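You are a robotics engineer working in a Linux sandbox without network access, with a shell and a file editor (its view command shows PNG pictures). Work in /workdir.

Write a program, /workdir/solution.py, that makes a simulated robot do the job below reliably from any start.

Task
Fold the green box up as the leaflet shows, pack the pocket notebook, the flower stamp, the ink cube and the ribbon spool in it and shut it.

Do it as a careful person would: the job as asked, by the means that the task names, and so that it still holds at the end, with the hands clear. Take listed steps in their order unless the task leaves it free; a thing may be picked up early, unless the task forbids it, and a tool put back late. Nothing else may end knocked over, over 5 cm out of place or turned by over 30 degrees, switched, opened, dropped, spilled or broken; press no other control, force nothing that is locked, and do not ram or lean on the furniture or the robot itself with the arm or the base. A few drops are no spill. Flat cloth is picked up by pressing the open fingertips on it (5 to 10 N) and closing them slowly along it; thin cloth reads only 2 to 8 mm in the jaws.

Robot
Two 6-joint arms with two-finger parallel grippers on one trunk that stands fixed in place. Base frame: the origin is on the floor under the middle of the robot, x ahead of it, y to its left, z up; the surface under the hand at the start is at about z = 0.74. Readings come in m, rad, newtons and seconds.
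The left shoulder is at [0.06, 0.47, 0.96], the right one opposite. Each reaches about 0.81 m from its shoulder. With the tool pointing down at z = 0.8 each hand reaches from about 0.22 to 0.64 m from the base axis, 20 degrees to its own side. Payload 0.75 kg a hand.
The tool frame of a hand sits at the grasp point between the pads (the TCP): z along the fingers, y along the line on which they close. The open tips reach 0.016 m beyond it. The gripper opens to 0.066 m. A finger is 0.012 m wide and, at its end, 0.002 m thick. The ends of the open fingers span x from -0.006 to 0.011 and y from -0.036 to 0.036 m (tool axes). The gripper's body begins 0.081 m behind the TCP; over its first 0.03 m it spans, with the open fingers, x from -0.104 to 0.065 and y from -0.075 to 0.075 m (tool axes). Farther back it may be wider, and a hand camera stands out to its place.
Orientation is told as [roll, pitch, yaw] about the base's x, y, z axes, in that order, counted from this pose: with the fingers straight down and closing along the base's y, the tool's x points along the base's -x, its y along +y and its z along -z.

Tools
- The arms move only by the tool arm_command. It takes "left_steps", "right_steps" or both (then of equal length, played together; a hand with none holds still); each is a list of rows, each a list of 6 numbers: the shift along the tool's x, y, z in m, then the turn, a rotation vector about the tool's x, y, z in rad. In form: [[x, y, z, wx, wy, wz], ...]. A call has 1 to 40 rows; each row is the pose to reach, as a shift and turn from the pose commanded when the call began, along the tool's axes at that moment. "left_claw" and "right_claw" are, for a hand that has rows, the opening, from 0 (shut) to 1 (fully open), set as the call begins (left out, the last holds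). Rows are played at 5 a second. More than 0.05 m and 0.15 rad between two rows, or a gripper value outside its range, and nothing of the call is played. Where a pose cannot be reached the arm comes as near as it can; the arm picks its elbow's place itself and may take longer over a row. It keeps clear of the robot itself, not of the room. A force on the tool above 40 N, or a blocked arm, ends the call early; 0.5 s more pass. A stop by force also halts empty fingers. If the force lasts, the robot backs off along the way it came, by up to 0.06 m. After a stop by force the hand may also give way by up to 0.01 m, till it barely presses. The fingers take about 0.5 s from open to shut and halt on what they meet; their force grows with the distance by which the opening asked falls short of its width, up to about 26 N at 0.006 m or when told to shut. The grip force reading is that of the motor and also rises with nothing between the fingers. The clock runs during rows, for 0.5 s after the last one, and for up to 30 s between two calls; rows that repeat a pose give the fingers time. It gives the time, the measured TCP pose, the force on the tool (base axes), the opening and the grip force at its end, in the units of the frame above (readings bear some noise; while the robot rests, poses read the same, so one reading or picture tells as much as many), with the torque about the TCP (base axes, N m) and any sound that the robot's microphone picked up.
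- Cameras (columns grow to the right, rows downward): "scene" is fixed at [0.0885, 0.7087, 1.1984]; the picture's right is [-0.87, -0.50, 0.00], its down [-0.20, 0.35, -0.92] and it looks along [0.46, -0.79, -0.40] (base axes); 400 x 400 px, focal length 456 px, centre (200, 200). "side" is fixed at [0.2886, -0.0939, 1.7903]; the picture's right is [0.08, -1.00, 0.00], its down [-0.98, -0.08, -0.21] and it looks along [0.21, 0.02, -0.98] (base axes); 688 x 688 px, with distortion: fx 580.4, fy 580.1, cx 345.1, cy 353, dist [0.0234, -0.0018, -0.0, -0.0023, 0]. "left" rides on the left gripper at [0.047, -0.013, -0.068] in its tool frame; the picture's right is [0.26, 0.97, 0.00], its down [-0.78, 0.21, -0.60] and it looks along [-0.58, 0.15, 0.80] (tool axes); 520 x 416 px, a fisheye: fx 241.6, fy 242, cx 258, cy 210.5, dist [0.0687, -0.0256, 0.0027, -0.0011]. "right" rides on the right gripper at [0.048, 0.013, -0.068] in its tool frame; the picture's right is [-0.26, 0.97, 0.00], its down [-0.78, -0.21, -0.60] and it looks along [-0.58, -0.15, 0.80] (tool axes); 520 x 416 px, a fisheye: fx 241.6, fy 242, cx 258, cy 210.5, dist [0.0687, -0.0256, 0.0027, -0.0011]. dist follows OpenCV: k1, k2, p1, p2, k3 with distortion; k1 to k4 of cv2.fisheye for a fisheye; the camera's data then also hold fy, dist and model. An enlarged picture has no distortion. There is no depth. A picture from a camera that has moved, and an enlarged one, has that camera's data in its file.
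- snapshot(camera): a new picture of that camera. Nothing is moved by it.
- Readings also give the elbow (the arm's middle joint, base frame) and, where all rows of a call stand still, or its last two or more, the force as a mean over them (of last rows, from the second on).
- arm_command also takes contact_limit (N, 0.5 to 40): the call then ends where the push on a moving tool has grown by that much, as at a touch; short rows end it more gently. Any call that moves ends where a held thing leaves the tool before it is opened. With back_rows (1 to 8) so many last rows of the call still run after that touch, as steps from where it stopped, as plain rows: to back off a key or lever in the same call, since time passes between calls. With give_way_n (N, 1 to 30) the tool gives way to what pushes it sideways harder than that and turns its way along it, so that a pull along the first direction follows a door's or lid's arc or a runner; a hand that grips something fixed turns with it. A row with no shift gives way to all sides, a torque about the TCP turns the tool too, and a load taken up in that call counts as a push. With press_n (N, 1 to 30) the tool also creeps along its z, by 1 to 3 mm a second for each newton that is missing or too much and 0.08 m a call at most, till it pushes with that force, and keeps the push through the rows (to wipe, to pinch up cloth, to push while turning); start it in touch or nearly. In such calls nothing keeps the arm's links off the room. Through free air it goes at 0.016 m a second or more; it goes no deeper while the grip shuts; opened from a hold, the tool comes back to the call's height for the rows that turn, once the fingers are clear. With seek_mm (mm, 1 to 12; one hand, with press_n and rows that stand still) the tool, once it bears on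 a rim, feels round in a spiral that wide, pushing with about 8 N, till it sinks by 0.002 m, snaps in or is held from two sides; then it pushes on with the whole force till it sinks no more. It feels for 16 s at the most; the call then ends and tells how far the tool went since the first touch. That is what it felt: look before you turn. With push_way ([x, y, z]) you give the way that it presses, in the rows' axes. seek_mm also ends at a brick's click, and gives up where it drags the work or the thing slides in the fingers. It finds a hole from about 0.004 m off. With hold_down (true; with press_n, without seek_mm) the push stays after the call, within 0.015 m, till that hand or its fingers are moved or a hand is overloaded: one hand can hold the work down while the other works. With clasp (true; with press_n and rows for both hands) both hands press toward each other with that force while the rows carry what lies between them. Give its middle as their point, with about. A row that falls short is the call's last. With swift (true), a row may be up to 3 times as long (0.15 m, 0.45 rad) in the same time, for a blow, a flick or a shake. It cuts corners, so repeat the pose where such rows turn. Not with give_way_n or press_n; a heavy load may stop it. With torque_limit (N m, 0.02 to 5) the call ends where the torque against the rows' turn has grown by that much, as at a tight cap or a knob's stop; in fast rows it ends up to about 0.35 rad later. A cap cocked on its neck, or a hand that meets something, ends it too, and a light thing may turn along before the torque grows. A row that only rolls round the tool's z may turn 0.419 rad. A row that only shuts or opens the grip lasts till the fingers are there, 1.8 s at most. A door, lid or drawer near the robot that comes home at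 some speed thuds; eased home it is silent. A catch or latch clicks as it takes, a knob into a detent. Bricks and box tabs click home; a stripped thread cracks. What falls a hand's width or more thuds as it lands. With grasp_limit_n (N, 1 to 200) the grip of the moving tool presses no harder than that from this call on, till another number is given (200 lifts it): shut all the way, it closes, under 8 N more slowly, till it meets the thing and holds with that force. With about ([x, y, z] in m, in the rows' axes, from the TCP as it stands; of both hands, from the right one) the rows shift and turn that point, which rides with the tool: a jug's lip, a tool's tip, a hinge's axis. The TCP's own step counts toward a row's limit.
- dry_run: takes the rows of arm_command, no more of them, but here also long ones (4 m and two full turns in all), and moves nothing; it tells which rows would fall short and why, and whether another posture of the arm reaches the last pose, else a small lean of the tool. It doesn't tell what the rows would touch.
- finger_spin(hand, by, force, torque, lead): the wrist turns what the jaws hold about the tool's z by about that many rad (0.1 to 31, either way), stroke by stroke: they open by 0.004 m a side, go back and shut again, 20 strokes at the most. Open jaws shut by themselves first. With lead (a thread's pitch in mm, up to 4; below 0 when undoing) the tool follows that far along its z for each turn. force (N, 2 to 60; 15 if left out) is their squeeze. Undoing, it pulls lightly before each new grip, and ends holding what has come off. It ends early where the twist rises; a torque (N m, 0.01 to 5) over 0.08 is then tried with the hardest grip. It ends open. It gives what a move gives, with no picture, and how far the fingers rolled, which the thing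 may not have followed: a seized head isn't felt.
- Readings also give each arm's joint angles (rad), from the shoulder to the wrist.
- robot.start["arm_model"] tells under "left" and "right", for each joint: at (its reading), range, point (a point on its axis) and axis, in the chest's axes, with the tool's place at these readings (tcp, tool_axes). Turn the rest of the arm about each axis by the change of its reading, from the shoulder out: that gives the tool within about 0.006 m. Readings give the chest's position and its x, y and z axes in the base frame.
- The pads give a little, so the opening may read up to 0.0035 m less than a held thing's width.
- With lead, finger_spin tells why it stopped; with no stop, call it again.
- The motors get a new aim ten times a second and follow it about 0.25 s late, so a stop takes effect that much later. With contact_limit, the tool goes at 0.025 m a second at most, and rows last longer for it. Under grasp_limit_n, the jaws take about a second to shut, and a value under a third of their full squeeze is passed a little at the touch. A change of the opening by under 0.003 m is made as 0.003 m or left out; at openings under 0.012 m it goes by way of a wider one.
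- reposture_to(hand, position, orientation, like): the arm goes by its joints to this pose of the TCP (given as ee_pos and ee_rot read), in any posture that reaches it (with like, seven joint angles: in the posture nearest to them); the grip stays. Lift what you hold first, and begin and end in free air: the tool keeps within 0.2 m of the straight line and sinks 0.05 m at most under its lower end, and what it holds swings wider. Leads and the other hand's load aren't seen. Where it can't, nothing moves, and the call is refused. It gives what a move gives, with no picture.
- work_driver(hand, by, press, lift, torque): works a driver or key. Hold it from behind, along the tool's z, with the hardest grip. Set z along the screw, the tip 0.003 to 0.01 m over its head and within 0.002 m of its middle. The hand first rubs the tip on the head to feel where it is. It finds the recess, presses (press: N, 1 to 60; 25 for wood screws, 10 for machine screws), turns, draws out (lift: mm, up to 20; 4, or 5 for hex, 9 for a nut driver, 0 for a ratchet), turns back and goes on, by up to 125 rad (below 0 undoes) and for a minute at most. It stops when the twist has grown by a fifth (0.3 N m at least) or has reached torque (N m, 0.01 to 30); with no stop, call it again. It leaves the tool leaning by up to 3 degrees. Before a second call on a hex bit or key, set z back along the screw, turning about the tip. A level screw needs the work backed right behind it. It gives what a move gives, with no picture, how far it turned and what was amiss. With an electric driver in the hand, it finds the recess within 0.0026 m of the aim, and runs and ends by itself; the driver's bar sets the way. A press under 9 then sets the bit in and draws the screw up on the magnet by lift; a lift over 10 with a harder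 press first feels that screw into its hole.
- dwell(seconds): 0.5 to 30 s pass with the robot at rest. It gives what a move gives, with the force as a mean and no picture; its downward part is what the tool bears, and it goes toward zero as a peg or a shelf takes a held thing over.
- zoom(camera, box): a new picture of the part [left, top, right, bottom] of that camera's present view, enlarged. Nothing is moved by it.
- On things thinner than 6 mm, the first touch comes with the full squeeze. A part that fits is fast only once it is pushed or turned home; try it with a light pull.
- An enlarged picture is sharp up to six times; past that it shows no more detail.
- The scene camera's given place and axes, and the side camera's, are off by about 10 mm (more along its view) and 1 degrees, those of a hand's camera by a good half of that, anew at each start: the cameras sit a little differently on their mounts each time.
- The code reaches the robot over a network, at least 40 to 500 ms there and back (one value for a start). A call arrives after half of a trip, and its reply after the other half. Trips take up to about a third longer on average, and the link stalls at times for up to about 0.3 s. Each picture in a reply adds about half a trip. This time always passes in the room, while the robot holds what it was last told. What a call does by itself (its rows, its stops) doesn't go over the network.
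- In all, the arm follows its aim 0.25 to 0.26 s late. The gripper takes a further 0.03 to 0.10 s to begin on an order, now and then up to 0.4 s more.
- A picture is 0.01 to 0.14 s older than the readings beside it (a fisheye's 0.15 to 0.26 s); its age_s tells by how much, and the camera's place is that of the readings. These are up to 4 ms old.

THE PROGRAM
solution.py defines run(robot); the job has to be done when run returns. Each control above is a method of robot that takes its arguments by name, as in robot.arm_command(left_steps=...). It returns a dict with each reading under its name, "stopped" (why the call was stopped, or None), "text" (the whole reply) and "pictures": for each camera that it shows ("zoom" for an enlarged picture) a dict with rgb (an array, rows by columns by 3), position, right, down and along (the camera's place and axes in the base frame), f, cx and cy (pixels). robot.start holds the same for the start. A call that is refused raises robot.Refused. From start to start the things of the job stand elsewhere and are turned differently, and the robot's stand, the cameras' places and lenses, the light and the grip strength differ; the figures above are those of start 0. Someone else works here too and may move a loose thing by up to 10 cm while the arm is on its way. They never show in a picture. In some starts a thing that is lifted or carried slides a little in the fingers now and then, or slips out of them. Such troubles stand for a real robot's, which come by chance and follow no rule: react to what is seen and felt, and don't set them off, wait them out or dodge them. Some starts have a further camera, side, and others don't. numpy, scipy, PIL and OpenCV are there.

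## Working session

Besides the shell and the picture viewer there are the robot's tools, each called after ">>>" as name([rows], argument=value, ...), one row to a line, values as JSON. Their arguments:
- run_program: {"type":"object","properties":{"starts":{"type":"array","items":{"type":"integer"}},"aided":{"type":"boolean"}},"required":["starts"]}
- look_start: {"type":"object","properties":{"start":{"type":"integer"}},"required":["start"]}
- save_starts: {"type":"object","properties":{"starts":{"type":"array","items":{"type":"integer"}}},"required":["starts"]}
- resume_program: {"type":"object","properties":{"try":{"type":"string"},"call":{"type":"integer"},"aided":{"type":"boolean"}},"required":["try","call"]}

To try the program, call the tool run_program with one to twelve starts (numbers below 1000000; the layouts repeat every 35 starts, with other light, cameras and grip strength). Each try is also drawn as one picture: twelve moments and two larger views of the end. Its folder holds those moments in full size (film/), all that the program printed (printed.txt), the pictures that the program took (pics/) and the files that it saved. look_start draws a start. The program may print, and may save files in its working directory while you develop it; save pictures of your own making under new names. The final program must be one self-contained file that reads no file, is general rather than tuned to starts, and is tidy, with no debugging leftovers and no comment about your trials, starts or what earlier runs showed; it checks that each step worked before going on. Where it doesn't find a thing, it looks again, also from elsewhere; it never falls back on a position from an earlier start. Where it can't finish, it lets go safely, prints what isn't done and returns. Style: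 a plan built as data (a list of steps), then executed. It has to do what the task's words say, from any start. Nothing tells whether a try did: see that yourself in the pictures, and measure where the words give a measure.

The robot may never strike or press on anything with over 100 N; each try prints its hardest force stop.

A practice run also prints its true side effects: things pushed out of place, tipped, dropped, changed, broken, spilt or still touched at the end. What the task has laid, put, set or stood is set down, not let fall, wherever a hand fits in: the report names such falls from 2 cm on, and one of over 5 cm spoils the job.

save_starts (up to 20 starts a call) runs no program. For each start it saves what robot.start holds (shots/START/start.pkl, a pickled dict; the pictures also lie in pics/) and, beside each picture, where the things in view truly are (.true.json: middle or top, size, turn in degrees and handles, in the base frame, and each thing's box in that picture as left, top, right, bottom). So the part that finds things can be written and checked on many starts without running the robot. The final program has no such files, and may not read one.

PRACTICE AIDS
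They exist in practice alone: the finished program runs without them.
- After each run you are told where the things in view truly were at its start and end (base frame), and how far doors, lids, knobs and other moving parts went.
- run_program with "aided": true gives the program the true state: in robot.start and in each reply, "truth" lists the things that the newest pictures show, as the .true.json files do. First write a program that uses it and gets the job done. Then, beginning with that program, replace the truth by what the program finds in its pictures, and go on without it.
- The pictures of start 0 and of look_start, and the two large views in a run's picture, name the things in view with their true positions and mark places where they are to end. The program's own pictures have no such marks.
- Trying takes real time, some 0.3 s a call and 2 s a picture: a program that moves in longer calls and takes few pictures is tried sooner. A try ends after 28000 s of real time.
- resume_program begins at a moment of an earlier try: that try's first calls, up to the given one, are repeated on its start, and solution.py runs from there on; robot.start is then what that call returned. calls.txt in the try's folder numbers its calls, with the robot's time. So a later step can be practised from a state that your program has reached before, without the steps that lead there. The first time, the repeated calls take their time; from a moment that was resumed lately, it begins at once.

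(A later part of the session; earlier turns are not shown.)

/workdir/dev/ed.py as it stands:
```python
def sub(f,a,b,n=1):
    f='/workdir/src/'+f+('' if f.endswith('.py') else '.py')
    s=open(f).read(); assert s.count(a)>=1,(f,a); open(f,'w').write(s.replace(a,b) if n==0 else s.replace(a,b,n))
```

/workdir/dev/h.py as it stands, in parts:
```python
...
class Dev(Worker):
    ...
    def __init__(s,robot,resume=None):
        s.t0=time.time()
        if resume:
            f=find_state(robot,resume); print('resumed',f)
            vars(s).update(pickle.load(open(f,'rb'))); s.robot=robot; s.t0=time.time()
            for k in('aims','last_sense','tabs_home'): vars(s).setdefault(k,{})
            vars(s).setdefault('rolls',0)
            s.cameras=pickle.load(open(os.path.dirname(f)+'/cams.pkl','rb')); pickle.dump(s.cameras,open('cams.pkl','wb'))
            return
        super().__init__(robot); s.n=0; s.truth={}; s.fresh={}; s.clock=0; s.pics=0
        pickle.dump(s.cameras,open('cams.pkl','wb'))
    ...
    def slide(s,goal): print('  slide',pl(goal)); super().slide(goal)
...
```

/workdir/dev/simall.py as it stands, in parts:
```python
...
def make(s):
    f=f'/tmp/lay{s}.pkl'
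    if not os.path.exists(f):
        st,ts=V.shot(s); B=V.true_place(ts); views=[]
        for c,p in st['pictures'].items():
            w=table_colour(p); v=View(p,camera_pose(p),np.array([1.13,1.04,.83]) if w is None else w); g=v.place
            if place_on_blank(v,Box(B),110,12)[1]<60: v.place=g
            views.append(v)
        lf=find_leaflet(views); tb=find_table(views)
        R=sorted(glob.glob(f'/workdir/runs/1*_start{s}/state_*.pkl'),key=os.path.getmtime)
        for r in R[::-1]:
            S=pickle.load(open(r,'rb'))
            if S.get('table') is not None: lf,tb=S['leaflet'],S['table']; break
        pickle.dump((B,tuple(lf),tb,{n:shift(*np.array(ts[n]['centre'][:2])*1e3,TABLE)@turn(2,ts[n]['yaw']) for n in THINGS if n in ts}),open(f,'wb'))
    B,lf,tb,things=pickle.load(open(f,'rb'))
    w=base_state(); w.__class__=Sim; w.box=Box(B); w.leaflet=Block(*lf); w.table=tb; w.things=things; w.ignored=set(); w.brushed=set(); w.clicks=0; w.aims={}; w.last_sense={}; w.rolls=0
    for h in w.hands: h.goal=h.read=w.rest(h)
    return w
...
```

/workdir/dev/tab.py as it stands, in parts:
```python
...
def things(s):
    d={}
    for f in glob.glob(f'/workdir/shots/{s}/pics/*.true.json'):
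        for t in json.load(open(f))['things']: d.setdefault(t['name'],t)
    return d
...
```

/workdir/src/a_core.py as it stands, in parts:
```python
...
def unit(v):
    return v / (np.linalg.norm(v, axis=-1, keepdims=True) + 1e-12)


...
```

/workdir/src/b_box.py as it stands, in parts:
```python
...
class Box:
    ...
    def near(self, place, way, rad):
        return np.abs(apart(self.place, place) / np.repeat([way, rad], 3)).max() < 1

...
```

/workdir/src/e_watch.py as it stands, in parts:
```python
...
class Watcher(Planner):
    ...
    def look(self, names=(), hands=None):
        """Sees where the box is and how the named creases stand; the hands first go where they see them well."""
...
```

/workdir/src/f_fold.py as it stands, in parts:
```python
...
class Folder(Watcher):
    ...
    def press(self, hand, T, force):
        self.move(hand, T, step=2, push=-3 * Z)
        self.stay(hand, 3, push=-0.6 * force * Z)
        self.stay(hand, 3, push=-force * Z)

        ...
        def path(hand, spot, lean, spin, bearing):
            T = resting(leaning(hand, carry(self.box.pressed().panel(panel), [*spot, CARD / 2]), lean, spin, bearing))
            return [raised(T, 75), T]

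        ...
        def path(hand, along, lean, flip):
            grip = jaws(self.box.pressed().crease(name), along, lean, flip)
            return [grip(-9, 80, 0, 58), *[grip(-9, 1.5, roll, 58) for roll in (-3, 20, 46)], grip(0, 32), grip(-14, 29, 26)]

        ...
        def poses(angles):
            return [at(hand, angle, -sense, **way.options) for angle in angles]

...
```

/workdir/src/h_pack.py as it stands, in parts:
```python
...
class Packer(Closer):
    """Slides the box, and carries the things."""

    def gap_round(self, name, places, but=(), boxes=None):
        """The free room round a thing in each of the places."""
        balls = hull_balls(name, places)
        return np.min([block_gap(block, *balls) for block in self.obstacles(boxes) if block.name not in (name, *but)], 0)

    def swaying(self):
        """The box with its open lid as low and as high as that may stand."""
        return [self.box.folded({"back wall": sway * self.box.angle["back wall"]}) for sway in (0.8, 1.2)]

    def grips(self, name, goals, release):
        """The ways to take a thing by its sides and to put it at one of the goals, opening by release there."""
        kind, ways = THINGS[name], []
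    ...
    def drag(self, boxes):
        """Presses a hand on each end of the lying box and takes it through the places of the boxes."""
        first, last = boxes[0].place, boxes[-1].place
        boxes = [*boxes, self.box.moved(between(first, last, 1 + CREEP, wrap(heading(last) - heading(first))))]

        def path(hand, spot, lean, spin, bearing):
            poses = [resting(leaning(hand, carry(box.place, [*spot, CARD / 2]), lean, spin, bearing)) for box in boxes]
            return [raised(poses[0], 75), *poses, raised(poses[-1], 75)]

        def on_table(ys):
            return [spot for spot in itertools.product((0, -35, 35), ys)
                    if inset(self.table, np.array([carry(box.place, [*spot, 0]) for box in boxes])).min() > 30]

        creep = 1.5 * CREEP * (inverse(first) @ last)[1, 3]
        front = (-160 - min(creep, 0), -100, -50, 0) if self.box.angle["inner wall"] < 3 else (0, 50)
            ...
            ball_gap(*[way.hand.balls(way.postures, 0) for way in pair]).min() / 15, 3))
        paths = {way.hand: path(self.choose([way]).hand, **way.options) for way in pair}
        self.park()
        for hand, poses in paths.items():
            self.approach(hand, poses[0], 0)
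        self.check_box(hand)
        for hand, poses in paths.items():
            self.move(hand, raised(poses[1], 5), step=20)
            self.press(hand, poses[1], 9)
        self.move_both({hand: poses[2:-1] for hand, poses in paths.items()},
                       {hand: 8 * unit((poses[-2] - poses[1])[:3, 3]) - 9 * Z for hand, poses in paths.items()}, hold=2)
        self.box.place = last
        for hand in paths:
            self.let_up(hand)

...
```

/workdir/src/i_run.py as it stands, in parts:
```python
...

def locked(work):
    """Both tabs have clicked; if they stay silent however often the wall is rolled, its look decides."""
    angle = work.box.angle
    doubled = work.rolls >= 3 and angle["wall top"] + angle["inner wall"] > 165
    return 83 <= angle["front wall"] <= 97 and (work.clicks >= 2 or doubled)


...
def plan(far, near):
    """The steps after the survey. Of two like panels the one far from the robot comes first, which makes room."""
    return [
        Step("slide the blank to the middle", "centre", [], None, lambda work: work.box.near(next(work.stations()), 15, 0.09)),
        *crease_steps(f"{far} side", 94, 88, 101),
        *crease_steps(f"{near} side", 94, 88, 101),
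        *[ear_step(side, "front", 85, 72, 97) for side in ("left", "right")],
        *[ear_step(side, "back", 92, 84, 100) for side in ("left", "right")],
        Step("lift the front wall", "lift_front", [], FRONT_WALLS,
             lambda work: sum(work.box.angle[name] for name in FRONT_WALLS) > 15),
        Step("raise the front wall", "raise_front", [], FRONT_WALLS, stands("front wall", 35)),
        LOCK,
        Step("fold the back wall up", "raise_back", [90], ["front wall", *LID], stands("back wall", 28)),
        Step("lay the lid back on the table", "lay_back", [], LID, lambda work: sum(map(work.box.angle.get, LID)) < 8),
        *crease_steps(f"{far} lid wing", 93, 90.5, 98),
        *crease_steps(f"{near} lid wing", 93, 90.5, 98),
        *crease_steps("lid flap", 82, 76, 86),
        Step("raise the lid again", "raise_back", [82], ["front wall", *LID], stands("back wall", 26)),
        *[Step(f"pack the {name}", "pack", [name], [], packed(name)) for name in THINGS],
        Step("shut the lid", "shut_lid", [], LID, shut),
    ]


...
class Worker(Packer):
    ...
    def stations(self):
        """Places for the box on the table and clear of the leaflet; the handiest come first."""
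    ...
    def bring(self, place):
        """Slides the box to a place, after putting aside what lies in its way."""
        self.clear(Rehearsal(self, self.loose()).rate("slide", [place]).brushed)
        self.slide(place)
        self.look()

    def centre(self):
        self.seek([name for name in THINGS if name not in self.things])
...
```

>>> run_program(starts=[114], aided=true)

```text
start 114: the program ran to its end; ended at 354 s after 178 calls; force stops 0; side effects: none; picture: runs/127_start114/film.png
truly, at the start (base frame, m): green box middle [0.423, -0.082, 0.741], turned 28.0 degrees; pocket notebook middle [0.442, 0.391, 0.748], turned 133.0 degrees; green box inside top [0.423, -0.08, 0.743], turned 28.0 degrees; flower stamp middle [0.479, 0.257, 0.75], turned 83.0 degrees; ink cube middle [0.405, -0.335, 0.75], turned 59.0 degrees; ribbon spool middle [0.318, -0.37, 0.749], turned 48.0 degrees; green box left front ear middle [0.378, -0.229, 0.741], turned to -0.0 degrees (shut 90.0, open 0.0); green box left side middle [0.326, -0.134, 0.741], turned to 0.0 degrees (shut 90.0, open 0.0); green box front wall middle [0.474, -0.174, 0.741], turned to -0.0 degrees (shut 90.0, open 0.0); green box wall top middle [0.486, -0.198, 0.741], turned to -0.0 degrees (shut 90.0, open 0.0); green box inner wall middle [0.499, -0.221, 0.741], turned to 0.0 degrees (shut 90.0, open 0.0); green box lid middle [0.325, 0.099, 0.741], turned to -0.0 degrees (shut 90.0, open 0.0); green box back wall middle [0.373, 0.011, 0.741], turned to -0.0 degrees (shut 90.0, open 0.0); green box left back ear middle [0.277, -0.042, 0.741], turned to 0.0 degrees (shut 90.0, open 0.0); green box right lid wing middle [0.412, 0.149, 0.741], turned to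 0.0 degrees (shut 90.0, open 0.0); green box left lid wing middle [0.236, 0.054, 0.741], turned to 0.0 degrees (shut 90.0, open 0.0)
truly, at the end (base frame, m): green box middle [0.407, -0.077, 0.742], turned 4.0 degrees; pocket notebook middle [0.442, 0.391, 0.748], turned 133.0 degrees; green box inside top [0.407, -0.076, 0.743], turned 4.0 degrees; flower stamp middle [0.376, 0.501, 0.75], turned 90.0 degrees; ink cube middle [0.405, -0.335, 0.75], turned 59.0 degrees; ribbon spool middle [0.318, -0.37, 0.749], turned 48.0 degrees
truly, parts that move: green box left front ear turns from 90 (shut) to 0 (open) degrees: -0 at the start, -0 to -0 on the way, 0 at the end; green box left side turns from 90 (shut) to 0 (open) degrees: 0 at the start, 0 to 0.1 on the way, 0.1 at the end; green box front wall turns from 90 (shut) to 0 (open) degrees: -0 at the start, -0 to -0 on the way, -0 at the end; green box wall top turns from 90 (shut) to 0 (open) degrees: -0 at the start, -0.2 to -0 on the way, -0 at the end; green box inner wall turns from 90 (shut) to 0 (open) degrees: 0 at the start, 0 to 0.2 on the way, 0.1 at the end; green box lid turns from 90 (shut) to 0 (open) degrees: -0 at the start, -0 to -0 on the way, 0 at the end; green box back wall turns from 90 (shut) to 0 (open) degrees: -0 at the start, -0 to -0 on the way, -0 at the end; green box left back ear turns from 90 (shut) to 0 (open) degrees: 0 at the start, 0 to 0 on the way, 0 at the end
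```

```bash
cd /workdir; cat runs/126_start114/log.txt | cut -c1-170; grep "drag" runs/126_start114/trace.txt | sed 's/ g[0-9]*//g; s/ w0//g' | cut -c1-190 | head -44; ls runs/125_start114/film
```

```text
00_0s.png
01_18s.png
02_57s.png
03_93s.png
04_117s.png
05_148s.png
06_197s.png
07_235s.png
08_292s.png
09_374s.png
10_452s.png
11_529s.pngcat: runs/126_start114/log.txt: No such file or directory
grep: runs/126_start114/trace.txt: No such file or directory
```

```bash
cd /workdir && cat runs/127_start114/log.txt | cut -c1-170; grep "drag" runs/127_start114/trace.txt | sed 's/ g[0-9]*//g; s/ w0//g' | cut -c1-190 | head -44
```

```text
#0 find the box and the things [0 p0 0s real 0 cpu 1]
  survey 80 (425,-84,28.3) err(0.0,-0.0,-0.0) 
  table [ 255. -760.] leaflet (644,18,-6.0) ['scene', 'side'] {'pn': '(444,390,-46.5)', 'rs': '(317,-372,28.3)', 'fs': '(481,254,84.0)', 'ic': '(405,-338,147.0)'}
#1 slide the blank to the middle [82 p26 189s real 157 cpu 48]
  aside flower stamp
  way 84 l 0.97 si=270,go=0
  things 87 fs(479,256,172.7) err(-0.5,-0.6,-0)
  things 104 fs(376,500,-179.8) err(-0.3,-1.0,0)
  slide (410,-80,0.0)
  way 104 l 0.87 sp=(35, np.float64(301.8654855747398)),le=10,sp=0,be=0
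  way 104 r 0.94 sp=(0, -160),le=10,sp=0,be=0
  look 134 (347,-91,18.1) err(-0.4,-0.3,0.0) 
  slide (410,-80,0.0)
  way 136 l 0.73 sp=(35, 205),le=10,sp=0,be=0
  way 136 r 0.94 sp=(0, np.float64(-157.41168797161706)),le=10,sp=0,be=0
  look 168 (408,-80,4.2) err(-0.3,-0.5,0.0) 
end [178 p46 354s real 298 cpu 74]
114 245s drag:218<slide:261 | l* [35 303 7] m[0 2 -1] F[0 -2 3] | r [0 -159 78] m[0 1 1] F[-1 0 0]
115 246s press:32<drag:219 | l* [35 305 2] m[0 3 -1] F[1 0 5] | r [0 -159 78] m[0 1 1] F[-3 1 -2]
116 248s press:33<drag:219 | l* [35 305 2] m[0 3 -1] F[2 -3 8] | r [0 -159 78] m[0 1 1] F[-1 0 0]
117 249s press:34<drag:219 | l* [35 305 2] m[0 3 -1] F[0 2 11] | r [0 -159 78] m[0 1 1] F[-2 1 0]
118 251s drag:218<slide:261 | l [35 305 2] m[0 3 -1] F[1 2 11] | r* [-1 -160 9] m[-1 0 1] F[0 0 4]
119 252s press:32<drag:219 | l [35 305 2] m[0 3 -1] F[1 1 9] | r* [-3 -160 3] m[-3 0 0] F[-11 1 11]
120 253s press:33<drag:219 | l [35 305 2] m[0 3 -1] F[1 0 8] | r* [-3 -160 3] m[-3 0 0] F[1 0 14]
121 254s press:34<drag:219 | l [35 305 2] m[0 3 -1] F[1 0 10] | r* [-3 -160 3] m[-3 0 0] F[-3 0 12]
122 259s drag:220<slide:261 | l* [194 247 0] m[10 4 -2] F[-3 5 2] | r* [-106 -125 3] m[-3 -4 0] F[10 -3 12]
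123 260s let_up:37<drag:224 | l* [64 301 0] m[3 3 -2] F[0 0 0] | r [-20 -164 3] m[-1 -5 0] F[10 2 11]
124 261s let_up:38<drag:224 | l* [62 298 78] m[1 1 1] F[1 -1 -5] | r [-20 -164 3] m[-1 -5 0] F[10 1 12]
125 263s let_up:37<drag:224 | l [62 298 79] m[1 0 1] F[2 -1 -6] | r* [-20 -163 3] m[-1 -5 1] F[3 0 -4]
126 264s let_up:38<drag:224 | l [63 298 79] m[1 1 2] F[1 -1 -6] | r* [-18 -160 79] m[1 -1 2] F[0 1 -6]
148 304s drag:218<slide:261 | l* [34 207 6] m[-1 2 -1] F[1 0 3] | r [-1 -157 77] m[-1 1 0] F[-1 0 -2]
149 305s press:32<drag:219 | l* [34 207 2] m[-1 2 0] F[0 0 8] | r [-1 -157 77] m[-1 1 0] F[-1 0 -1]
150 307s press:33<drag:219 | l* [34 207 2] m[-1 2 -1] F[-2 2 11] | r [-1 -157 77] m[-1 1 0] F[-1 0 -2]
151 308s press:34<drag:219 | l* [34 207 2] m[-1 2 -1] F[0 2 14] | r [-1 -157 78] m[-1 1 0] F[-1 -1 -2]
152 309s drag:218<slide:261 | l [34 207 2] m[-1 2 -1] F[0 1 14] | r* [-1 -157 8] m[-1 0 1] F[1 0 4]
153 311s press:32<drag:219 | l [34 207 2] m[-1 2 -1] F[0 0 14] | r* [-3 -157 3] m[-3 0 1] F[-3 -2 10]
154 312s press:33<drag:219 | l [34 207 2] m[-1 2 -1] F[1 0 13] | r* [-3 -157 3] m[-3 0 1] F[-2 -1 16]
155 313s press:34<drag:219 | l [34 207 2] m[-1 2 -1] F[1 1 13] | r* [-2 -157 3] m[-2 0 1] F[-2 0 18]
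156 318s drag:220<slide:261 | l* [192 171 1] m[7 3 -1] F[-7 8 7] | r* [23 -159 3] m[5 -2 1] F[-7 -2 4]
157 319s let_up:37<drag:224 | l* [66 210 2] m[6 5 -1] F[-1 4 2] | r [8 -155 3] m[6 -1 1] F[-6 -4 5]
158 320s let_up:38<drag:224 | l* [60 206 78] m[0 1 0] F[0 -1 -6] | r [8 -155 3] m[6 0 1] F[-6 -4 4]
159 322s let_up:37<drag:224 | l [60 206 79] m[0 1 1] F[1 -1 -5] | r* [7 -155 3] m[5 -1 1] F[1 -1 3]
160 323s let_up:38<drag:224 | l [61 205 79] m[0 1 2] F[1 -2 -5] | r* [2 -155 75] m[-1 0 -3] F[1 0 -7]
```

View /workdir/runs/125_start114/film/09_374s.png

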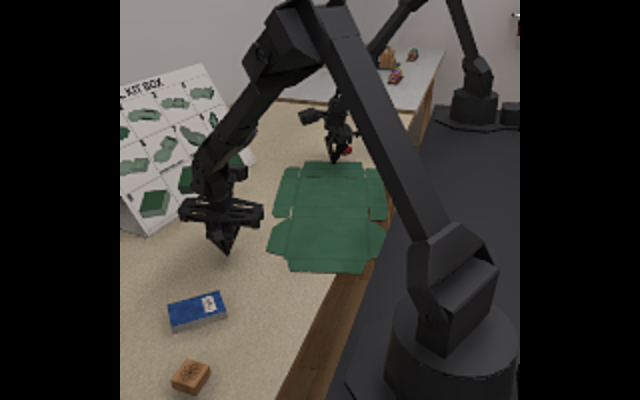

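```bash
cd /workdir && for d in runs/120_start* runs/122_start*; do echo -n "$d: "; awk '/^#1 /,/^#2 /' $d/log.txt | grep "slide (\|look" | awk '{printf "%s ", ($1=="look") ? $3 : ">"}'; echo; done
python - <<'E'
import sys; sys.path.insert(0,'dev')
from ed import sub
sub('h_pack','''    """Slides the box, and carries the things."""
''','''    """Slides the box, and carries the things."""

    def __init__(self, robot):
        super().__init__(robot)
        self.short_slides = 0
''')
sub('h_pack','''        """Presses a hand on each end of the lying box and takes it through the places of the boxes."""
        first, last = boxes[0].place, boxes[-1].place
''','''        """Presses a hand on each end of the lying box and takes it through the places of the boxes.

        The hands press the harder the more often the box has stayed behind.
        """
        first, last, force = boxes[0].place, boxes[-1].place, min(13 + 2 * self.short_slides, 19)
''')
sub('h_pack','self.press(hand, poses[1], 9)','self.press(hand, poses[1], force)')
sub('h_pack','''                       {hand: 8 * unit((poses[-2] - poses[1])[:3, 3]) - 9 * Z for hand, poses in paths.items()}, hold=2)''',
'''                       {hand: force * (0.8 * unit((poses[-2] - poses[1])[:3, 3]) - Z) for hand, poses in paths.items()}, hold=2)''')
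sub('i_run','''        self.slide(place)
        self.look()
''','''        self.slide(place)
        self.look()
        self.short_slides += not self.box.near(place, 15, 0.09)
''')
sub('i_run','''def locked(work):''','''def centred(work):
    """A blank that follows the hands badly may stay farther off, since each step makes its own room."""
    slack = 1 if work.short_slides < 3 else 3
    return work.box.near(next(work.stations()), 15 * slack, 0.09 * slack)


def locked(work):''')
sub('i_run','lambda work: work.box.near(next(work.stations()), 15, 0.09)),','centred),')
E
sed -i "s/vars(s).setdefault('rolls',0)/vars(s).setdefault('rolls',0); vars(s).setdefault('short_slides',0)/" dev/h.py
sed -i 's/w.rolls=0/w.rolls=w.short_slides=0/' dev/simall.py
```

```text
runs/120_start105: > (400,-75,0.8) 
runs/120_start133: > (405,-79,0.1) 
runs/120_start71: > (344,-101,21.5) > (363,-84,13.5) > (395,-80,7.0) > (395,-81,5.2) > (407,-78,1.2) 
runs/120_start72: > (405,85,178.1) 
runs/120_start73: > (413,-85,1.0) 
runs/120_start74: > (411,-96,1.9) > (411,-76,-0.2) 
runs/120_start75: > (415,-91,-0.7) 
runs/120_start76: > (417,-92,-0.4) 
runs/120_start77: > (405,-82,0.1) 
runs/120_start78: > (372,-90,12.3) > (401,-76,3.8) 
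runs/120_start79: > (356,-91,16.7) > (383,-83,11.1) > (395,-82,5.1) > (411,-79,1.1) 
runs/120_start81: (367,-137,2.5) > (395,-75,-0.2) 
runs/122_start85: > (398,-91,0.9) 
runs/122_start86: > (404,-80,2.2) 
runs/122_start87: > (404,83,179.7) 
runs/122_start96: > (404,-93,1.7) 
```

>>> run_program(starts=[114,85,86,96], aided=true)

```text
start 114: the program ran to its end; ended at 389 s after 186 calls; force stops 1, the hardest at 40 N; side effects: none; picture: runs/128_start114/film.png
truly, at the start (base frame, m): green box middle [0.423, -0.082, 0.741], turned 28.0 degrees; pocket notebook middle [0.442, 0.391, 0.748], turned 133.0 degrees; green box inside top [0.423, -0.08, 0.743], turned 28.0 degrees; flower stamp middle [0.479, 0.257, 0.75], turned 83.0 degrees; ink cube middle [0.405, -0.335, 0.75], turned 59.0 degrees; ribbon spool middle [0.318, -0.37, 0.749], turned 48.0 degrees; green box left front ear middle [0.378, -0.229, 0.741], turned to -0.0 degrees (shut 90.0, open 0.0); green box left side middle [0.326, -0.134, 0.741], turned to 0.0 degrees (shut 90.0, open 0.0); green box front wall middle [0.474, -0.174, 0.741], turned to -0.0 degrees (shut 90.0, open 0.0); green box wall top middle [0.486, -0.198, 0.741], turned to -0.0 degrees (shut 90.0, open 0.0); green box inner wall middle [0.499, -0.221, 0.741], turned to 0.0 degrees (shut 90.0, open 0.0); green box lid middle [0.325, 0.099, 0.741], turned to -0.0 degrees (shut 90.0, open 0.0); green box back wall middle [0.373, 0.011, 0.741], turned to -0.0 degrees (shut 90.0, open 0.0); green box left back ear middle [0.277, -0.042, 0.741], turned to 0.0 degrees (shut 90.0, open 0.0); green box right lid wing middle [0.412, 0.149, 0.741], turned to 0.0 degrees (shut 90.0, open 0.0); green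 box left lid wing middle [0.236, 0.054, 0.741], turned to 0.0 degrees (shut 90.0, open 0.0)
truly, at the end (base frame, m): green box middle [0.414, -0.074, 0.742], turned 1.0 degrees; pocket notebook middle [0.442, 0.391, 0.748], turned 133.0 degrees; green box inside top [0.414, -0.073, 0.743], turned 1.0 degrees; flower stamp middle [0.375, 0.502, 0.75], turned 89.0 degrees; ink cube middle [0.405, -0.335, 0.75], turned 59.0 degrees; ribbon spool middle [0.318, -0.37, 0.749], turned 48.0 degrees
truly, parts that move: green box left front ear turns from 90 (shut) to 0 (open) degrees: -0 at the start, -0 to 0.1 on the way, 0.1 at the end; green box left side turns from 90 (shut) to 0 (open) degrees: 0 at the start, 0 to 0.1 on the way, 0.1 at the end; green box front wall turns from 90 (shut) to 0 (open) degrees: -0 at the start, -0 to -0 on the way, -0 at the end; green box wall top turns from 90 (shut) to 0 (open) degrees: -0 at the start, -0.1 to -0 on the way, -0 at the end; green box inner wall turns from 90 (shut) to 0 (open) degrees: 0 at the start, 0 to 0.1 on the way, 0.1 at the end; green box lid turns from 90 (shut) to 0 (open) degrees: -0 at the start, -0 to -0 on the way, -0 at the end; green box back wall turns from 90 (shut) to 0 (open) degrees: -0 at the start, -0 to -0 on the way, 0 at the end; green box left back ear turns from 90 (shut) to 0 (open) degrees: 0 at the start, 0 to 0.1 on the way, 0.1 at the end

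start 85: the program ran to its end; ended at 340 s after 172 calls; force stops 0; side effects: none; picture: runs/128_start85/film.png
truly, at the start (base frame, m): green box middle [0.481, 0.023, 0.741], turned -15.0 degrees; pocket notebook middle [0.452, 0.424, 0.748], turned -33.0 degrees; green box inside top [0.482, 0.025, 0.743], turned -15.0 degrees; flower stamp middle [0.37, 0.271, 0.75], turned 34.0 degrees; ink cube middle [0.451, -0.376, 0.75], turned 180.0 degrees; ribbon spool middle [0.606, -0.302, 0.749], turned 69.0 degrees; green box left back ear middle [0.401, 0.152, 0.741], turned to 0.0 degrees (shut 90.0, open 0.0); green box left lid wing middle [0.437, 0.25, 0.741], turned to 0.0 degrees (shut 90.0, open 0.0); green box left side middle [0.375, 0.051, 0.741], turned to 0.0 degrees (shut 90.0, open 0.0); green box back wall middle [0.508, 0.125, 0.741], turned to -0.0 degrees (shut 90.0, open 0.0); green box lid middle [0.533, 0.222, 0.741], turned to 0.0 degrees (shut 90.0, open 0.0); green box left front ear middle [0.348, -0.053, 0.741], turned to -0.0 degrees (shut 90.0, open 0.0); green box lid flap middle [0.557, 0.314, 0.741], turned to 0.0 degrees (shut 90.0, open 0.0); green box right back ear middle [0.614, 0.097, 0.741], turned to 0.0 degrees (shut 90.0, open 0.0); green box right lid wing middle [0.631, 0.2, 0.741], turned to 0.0 degrees (shut 90.0, open 0.0); green box inner wall middle [0.441, -0.13, 0.741], turned to 0.0 degrees (shut 90.0, open 0.0)
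truly, at the end (base frame, m): green box middle [0.413, -0.071, 0.742], turned -1.0 degrees; pocket notebook middle [0.452, 0.424, 0.748], turned -33.0 degrees; green box inside top [0.413, -0.069, 0.743], turned -1.0 degrees; flower stamp middle [0.373, 0.502, 0.75], turned 89.0 degrees; ink cube middle [0.451, -0.376, 0.75], turned 180.0 degrees; ribbon spool middle [0.606, -0.302, 0.749], turned 69.0 degrees
truly, parts that move: green box left back ear turns from 90 (shut) to 0 (open) degrees: 0 at the start, 0 to 0.1 on the way, 0.1 at the end; green box left lid wing turns from 90 (shut) to 0 (open) degrees: 0 at the start, 0 to 0.1 on the way, 0.1 at the end; green box left side turns from 90 (shut) to 0 (open) degrees: 0 at the start, 0 to 0 on the way, -0 at the end; green box back wall turns from 90 (shut) to 0 (open) degrees: -0 at the start, -0 to -0 on the way, 0 at the end; green box lid turns from 90 (shut) to 0 (open) degrees: 0 at the start, 0 to 0 on the way, 0 at the end; green box left front ear turns from 90 (shut) to 0 (open) degrees: -0 at the start, -0 to -0 on the way, 0 at the end; green box lid flap turns from 90 (shut) to 0 (open) degrees: 0 at the start, -0.1 to 0 on the way, -0 at the end; green box right back ear turns from 90 (shut) to 0 (open) degrees: 0 at the start, 0 to 0.1 on the way, 0.1 at the end

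start 86: the program ran to its end; ended at 294 s after 136 calls; force stops 0; side effects: none; picture: runs/128_start86/film.png
truly, at the start (base frame, m): green box middle [0.422, -0.018, 0.741], turned -30.0 degrees; pocket notebook middle [0.362, 0.28, 0.748], turned 135.0 degrees; green box inside top [0.423, -0.017, 0.743], turned -30.0 degrees; flower stamp middle [0.524, 0.361, 0.75], turned -163.0 degrees; ink cube middle [0.466, -0.474, 0.75], turned 38.0 degrees; ribbon spool middle [0.373, -0.315, 0.749], turned 37.0 degrees; green box inner wall middle [0.342, -0.156, 0.741], turned to 0.0 degrees (shut 90.0, open 0.0); green box wall top middle [0.356, -0.133, 0.741], turned to -0.0 degrees (shut 90.0, open 0.0); green box front wall middle [0.369, -0.109, 0.741], turned to -0.0 degrees (shut 90.0, open 0.0); green box right front ear middle [0.463, -0.166, 0.741], turned to -0.0 degrees (shut 90.0, open 0.0); green box left front ear middle [0.273, -0.056, 0.741], turned to -0.0 degrees (shut 90.0, open 0.0); green box left back ear middle [0.379, 0.127, 0.741], turned to 0.0 degrees (shut 90.0, open 0.0); green box left side middle [0.326, 0.037, 0.741], turned to 0.0 degrees (shut 90.0, open 0.0); green box right side middle [0.517, -0.074, 0.741], turned to 0.0 degrees (shut 90.0, open 0.0); green box back wall middle [0.474, 0.073, 0.741], turned to -0.0 degrees (shut 90.0, open 0.0); green box left lid wing middle [0.439, 0.212, 0.741], turned to 0.0 degrees (shut 90.0, open 0.0)
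truly, at the end (base frame, m): green box middle [0.399, -0.079, 0.742], turned 3.0 degrees; pocket notebook middle [0.381, 0.5, 0.748], turned -180.0 degrees; green box inside top [0.399, -0.078, 0.743], turned 3.0 degrees; flower stamp middle [0.524, 0.361, 0.75], turned -163.0 degrees; ink cube middle [0.466, -0.474, 0.75], turned 38.0 degrees; ribbon spool middle [0.373, -0.315, 0.749], turned 37.0 degrees
truly, parts that move: green box inner wall turns from 90 (shut) to 0 (open) degrees: 0 at the start, 0 to 0.2 on the way, 0.1 at the end; green box wall top turns from 90 (shut) to 0 (open) degrees: -0 at the start, -0.2 to -0 on the way, -0.1 at the end; green box front wall turns from 90 (shut) to 0 (open) degrees: -0 at the start, -0 to -0 on the way, -0 at the end; green box right front ear turns from 90 (shut) to 0 (open) degrees: -0 at the start, -0 to 0.1 on the way, 0.1 at the end; green box left front ear turns from 90 (shut) to 0 (open) degrees: -0 at the start, -0 to 0.1 on the way, 0.1 at the end; green box left back ear turns from 90 (shut) to 0 (open) degrees: 0 at the start, 0 to 0.1 on the way, 0.1 at the end; green box left side turns from 90 (shut) to 0 (open) degrees: 0 at the start, 0 to 0 on the way, 0 at the end; green box right side turns from 90 (shut) to 0 (open) degrees: 0 at the start, 0 to 0 on the way, 0 at the end

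start 96: the program ran to its end; ended at 383 s after 193 calls; force stops 0; side effects: none; picture: runs/128_start96/film.png
truly, at the start (base frame, m): green box middle [0.435, 0.084, 0.741], turned -25.0 degrees; pocket notebook middle [0.297, 0.479, 0.748], turned 120.0 degrees; green box inside top [0.436, 0.085, 0.743], turned -25.0 degrees; flower stamp middle [0.438, 0.458, 0.75], turned 112.0 degrees; ink cube middle [0.431, -0.285, 0.75], turned 144.0 degrees; ribbon spool middle [0.356, -0.242, 0.749], turned 104.0 degrees; green box left lid wing middle [0.432, 0.315, 0.741], turned to 0.0 degrees (shut 90.0, open 0.0); green box lid flap middle [0.562, 0.356, 0.741], turned to 0.0 degrees (shut 90.0, open 0.0); green box lid middle [0.522, 0.27, 0.741], turned to 0.0 degrees (shut 90.0, open 0.0); green box inner wall middle [0.368, -0.06, 0.741], turned to 0.0 degrees (shut 90.0, open 0.0); green box wall top middle [0.379, -0.036, 0.741], turned to -0.0 degrees (shut 90.0, open 0.0); green box front wall middle [0.39, -0.012, 0.741], turned to -0.0 degrees (shut 90.0, open 0.0); green box left back ear middle [0.379, 0.225, 0.741], turned to 0.0 degrees (shut 90.0, open 0.0); green box back wall middle [0.479, 0.179, 0.741], turned to -0.0 degrees (shut 90.0, open 0.0); green box left front ear middle [0.29, 0.033, 0.741], turned to -0.0 degrees (shut 90.0, open 0.0); green box right lid wing middle [0.614, 0.23, 0.741], turned to 0.0 degrees (shut 90.0, open 0.0)
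truly, at the end (base frame, m): green box middle [0.421, -0.076, 0.742], turned 0.0 degrees; pocket notebook middle [0.297, 0.479, 0.748], turned 120.0 degrees; green box inside top [0.421, -0.074, 0.743], turned 0.0 degrees; flower stamp middle [0.438, 0.458, 0.75], turned 112.0 degrees; ink cube middle [0.389, -0.5, 0.75], turned 90.0 degrees; ribbon spool middle [0.487, -0.5, 0.749], turned 68.0 degrees
truly, parts that move: green box left lid wing turns from 90 (shut) to 0 (open) degrees: 0 at the start, 0 to 0.2 on the way, 0.2 at the end; green box lid flap turns from 90 (shut) to 0 (open) degrees: 0 at the start, -0.1 to 0 on the way, 0 at the end; green box lid turns from 90 (shut) to 0 (open) degrees: 0 at the start, -0.1 to 0 on the way, 0 at the end; green box inner wall turns from 90 (shut) to 0 (open) degrees: 0 at the start, 0 to 0.2 on the way, 0.1 at the end; green box wall top turns from 90 (shut) to 0 (open) degrees: -0 at the start, -0.1 to 0.4 on the way, -0.1 at the end; green box front wall turns from 90 (shut) to 0 (open) degrees: -0 at the start, -0.1 to -0 on the way, -0 at the end; green box left back ear turns from 90 (shut) to 0 (open) degrees: 0 at the start, 0 to 0.1 on the way, 0.1 at the end; green box back wall turns from 90 (shut) to 0 (open) degrees: -0 at the start, -0 to -0 on the way, -0 at the end
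```

```bash
cd /workdir; r=$(ls runs | sort | tail -1 | cut -d_ -f1); for d in runs/${r}_start*; do echo -n "$d: "; awk '/^#1 /,/^#2 /' $d/log.txt | grep "slide (\|look\|While" | awk '{printf "%s ", ($1=="look") ? $3 : $0}'; echo; grep "drag:22[0-9]<slide" $d/trace.txt | grep "l\*.*r\*" | sed 's/ g[0-9]*//g; s/ w0//g' | cut -c1-150; done
```

```text
runs/128_start114:   slide (410,-80,0.0) While trying to slide the blank to the middle: the arm stopped in row 16 (left hand): the force on the tool passed its limit at 40 N. (354,-93,16.9)   slide (410,-80,0.0) (416,-77,0.3) 
122 276s drag:227<slide:268 | l* [173 260 -1] m[-11 16 -4] F[4 -6 2] | r* [-99 -131 4] m[4 -10 2] F[-8 -1 2]
164 352s drag:227<slide:268 | l* [216 274 2] m[8 5 -1] F[-8 6 7] | r* [19 -153 3] m[5 1 1] F[-7 -3 5]
runs/128_start85:   slide (410,-80,0.0) (393,-95,1.7)   slide (410,-80,0.0) (416,-75,-0.7) 
118 258s drag:227<slide:268 | l* [-152 154 2] m[-2 1 0] F[9 3 14] | r* [-24 -259 2] m[-5 -1 0] F[5 13 15]
152 309s drag:227<slide:268 | l* [36 323 2] m[4 6 0] F[-8 2 10] | r* [18 -138 2] m[3 5 0] F[-8 -6 8]
runs/128_start86:   slide (410,-80,0.0) (402,-80,2.8) 
116 264s drag:227<slide:268 | l* [-160 180 1] m[-3 5 -1] F[11 5 15] | r* [106 -191 2] m[1 -4 0] F[-9 -5 14]
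runs/128_start96:   slide (410,-80,0.0) (403,-99,2.7)   slide (410,-80,0.0) (412,-76,-0.6) 
139 299s drag:227<slide:268 | l* [-89 81 2] m[-1 4 0] F[5 7 15] | r* [120 -287 2] m[-3 -2 0] F[-2 9 18]
173 352s drag:227<slide:268 | l* [28 325 2] m[1 4 -1] F[-11 1 16] | r* [0 -134 3] m[-1 3 0] F[-6 -10 14]
```

```bash
cd /workdir && ls && cat dev/build.sh && diff -r old/src12 src; wc -l src/*.py; cat solution.py | head -20
```

```text
dev
old
pics
runs
shots
solution.py
src
start0
#!/bin/bash
cat /workdir/src/[a-z]_*.py > ${1:-/workdir/solution.py}
diff -r old/src12/h_pack.py src/h_pack.py
27a28,31
>     def __init__(self, robot):
>         super().__init__(robot)
>         self.short_slides = 0
> 
190,191c194,198
<         """Presses a hand on each end of the lying box and takes it through the places of the boxes."""
<         first, last = boxes[0].place, boxes[-1].place
---
>         """Presses a hand on each end of the lying box and takes it through the places of the boxes.
> 
>         The hands press the harder the more often the box has stayed behind.
>         """
>         first, last, force = boxes[0].place, boxes[-1].place, min(13 + 2 * self.short_slides, 19)
219c226
<             self.press(hand, poses[1], 9)
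---
>             self.press(hand, poses[1], force)
221c228
<                        {hand: 8 * unit((poses[-2] - poses[1])[:3, 3]) - 9 * Z for hand, poses in paths.items()}, hold=2)
---
>                        {hand: force * (0.8 * unit((poses[-2] - poses[1])[:3, 3]) - Z) for hand, poses in paths.items()}, hold=2)
diff -r old/src12/i_run.py src/i_run.py
12a13,18
> def centred(work):
>     """A blank that follows the hands badly may stay farther off, since each step makes its own room."""
>     slack = 1 if work.short_slides < 3 else 3
>     return work.box.near(next(work.stations()), 15 * slack, 0.09 * slack)
> 
> 
47c53
<         Step("slide the blank to the middle", "centre", [], None, lambda work: work.box.near(next(work.stations()), 15, 0.09)),
---
>         Step("slide the blank to the middle", "centre", [], None, centred),
128a135
>         self.short_slides += not self.box.near(place, 15, 0.09)
   367 src/a_core.py
   100 src/b_box.py
   482 src/c_see.py
   165 src/d_plan.py
   234 src/e_watch.py
   384 src/f_fold.py
   209 src/g_lid.py
   284 src/h_pack.py
   231 src/i_run.py
  2456 total
import sys; sys.path.insert(0,'/workdir/dev')
from h import *
run=trial(whole(0,2),None,True)
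```

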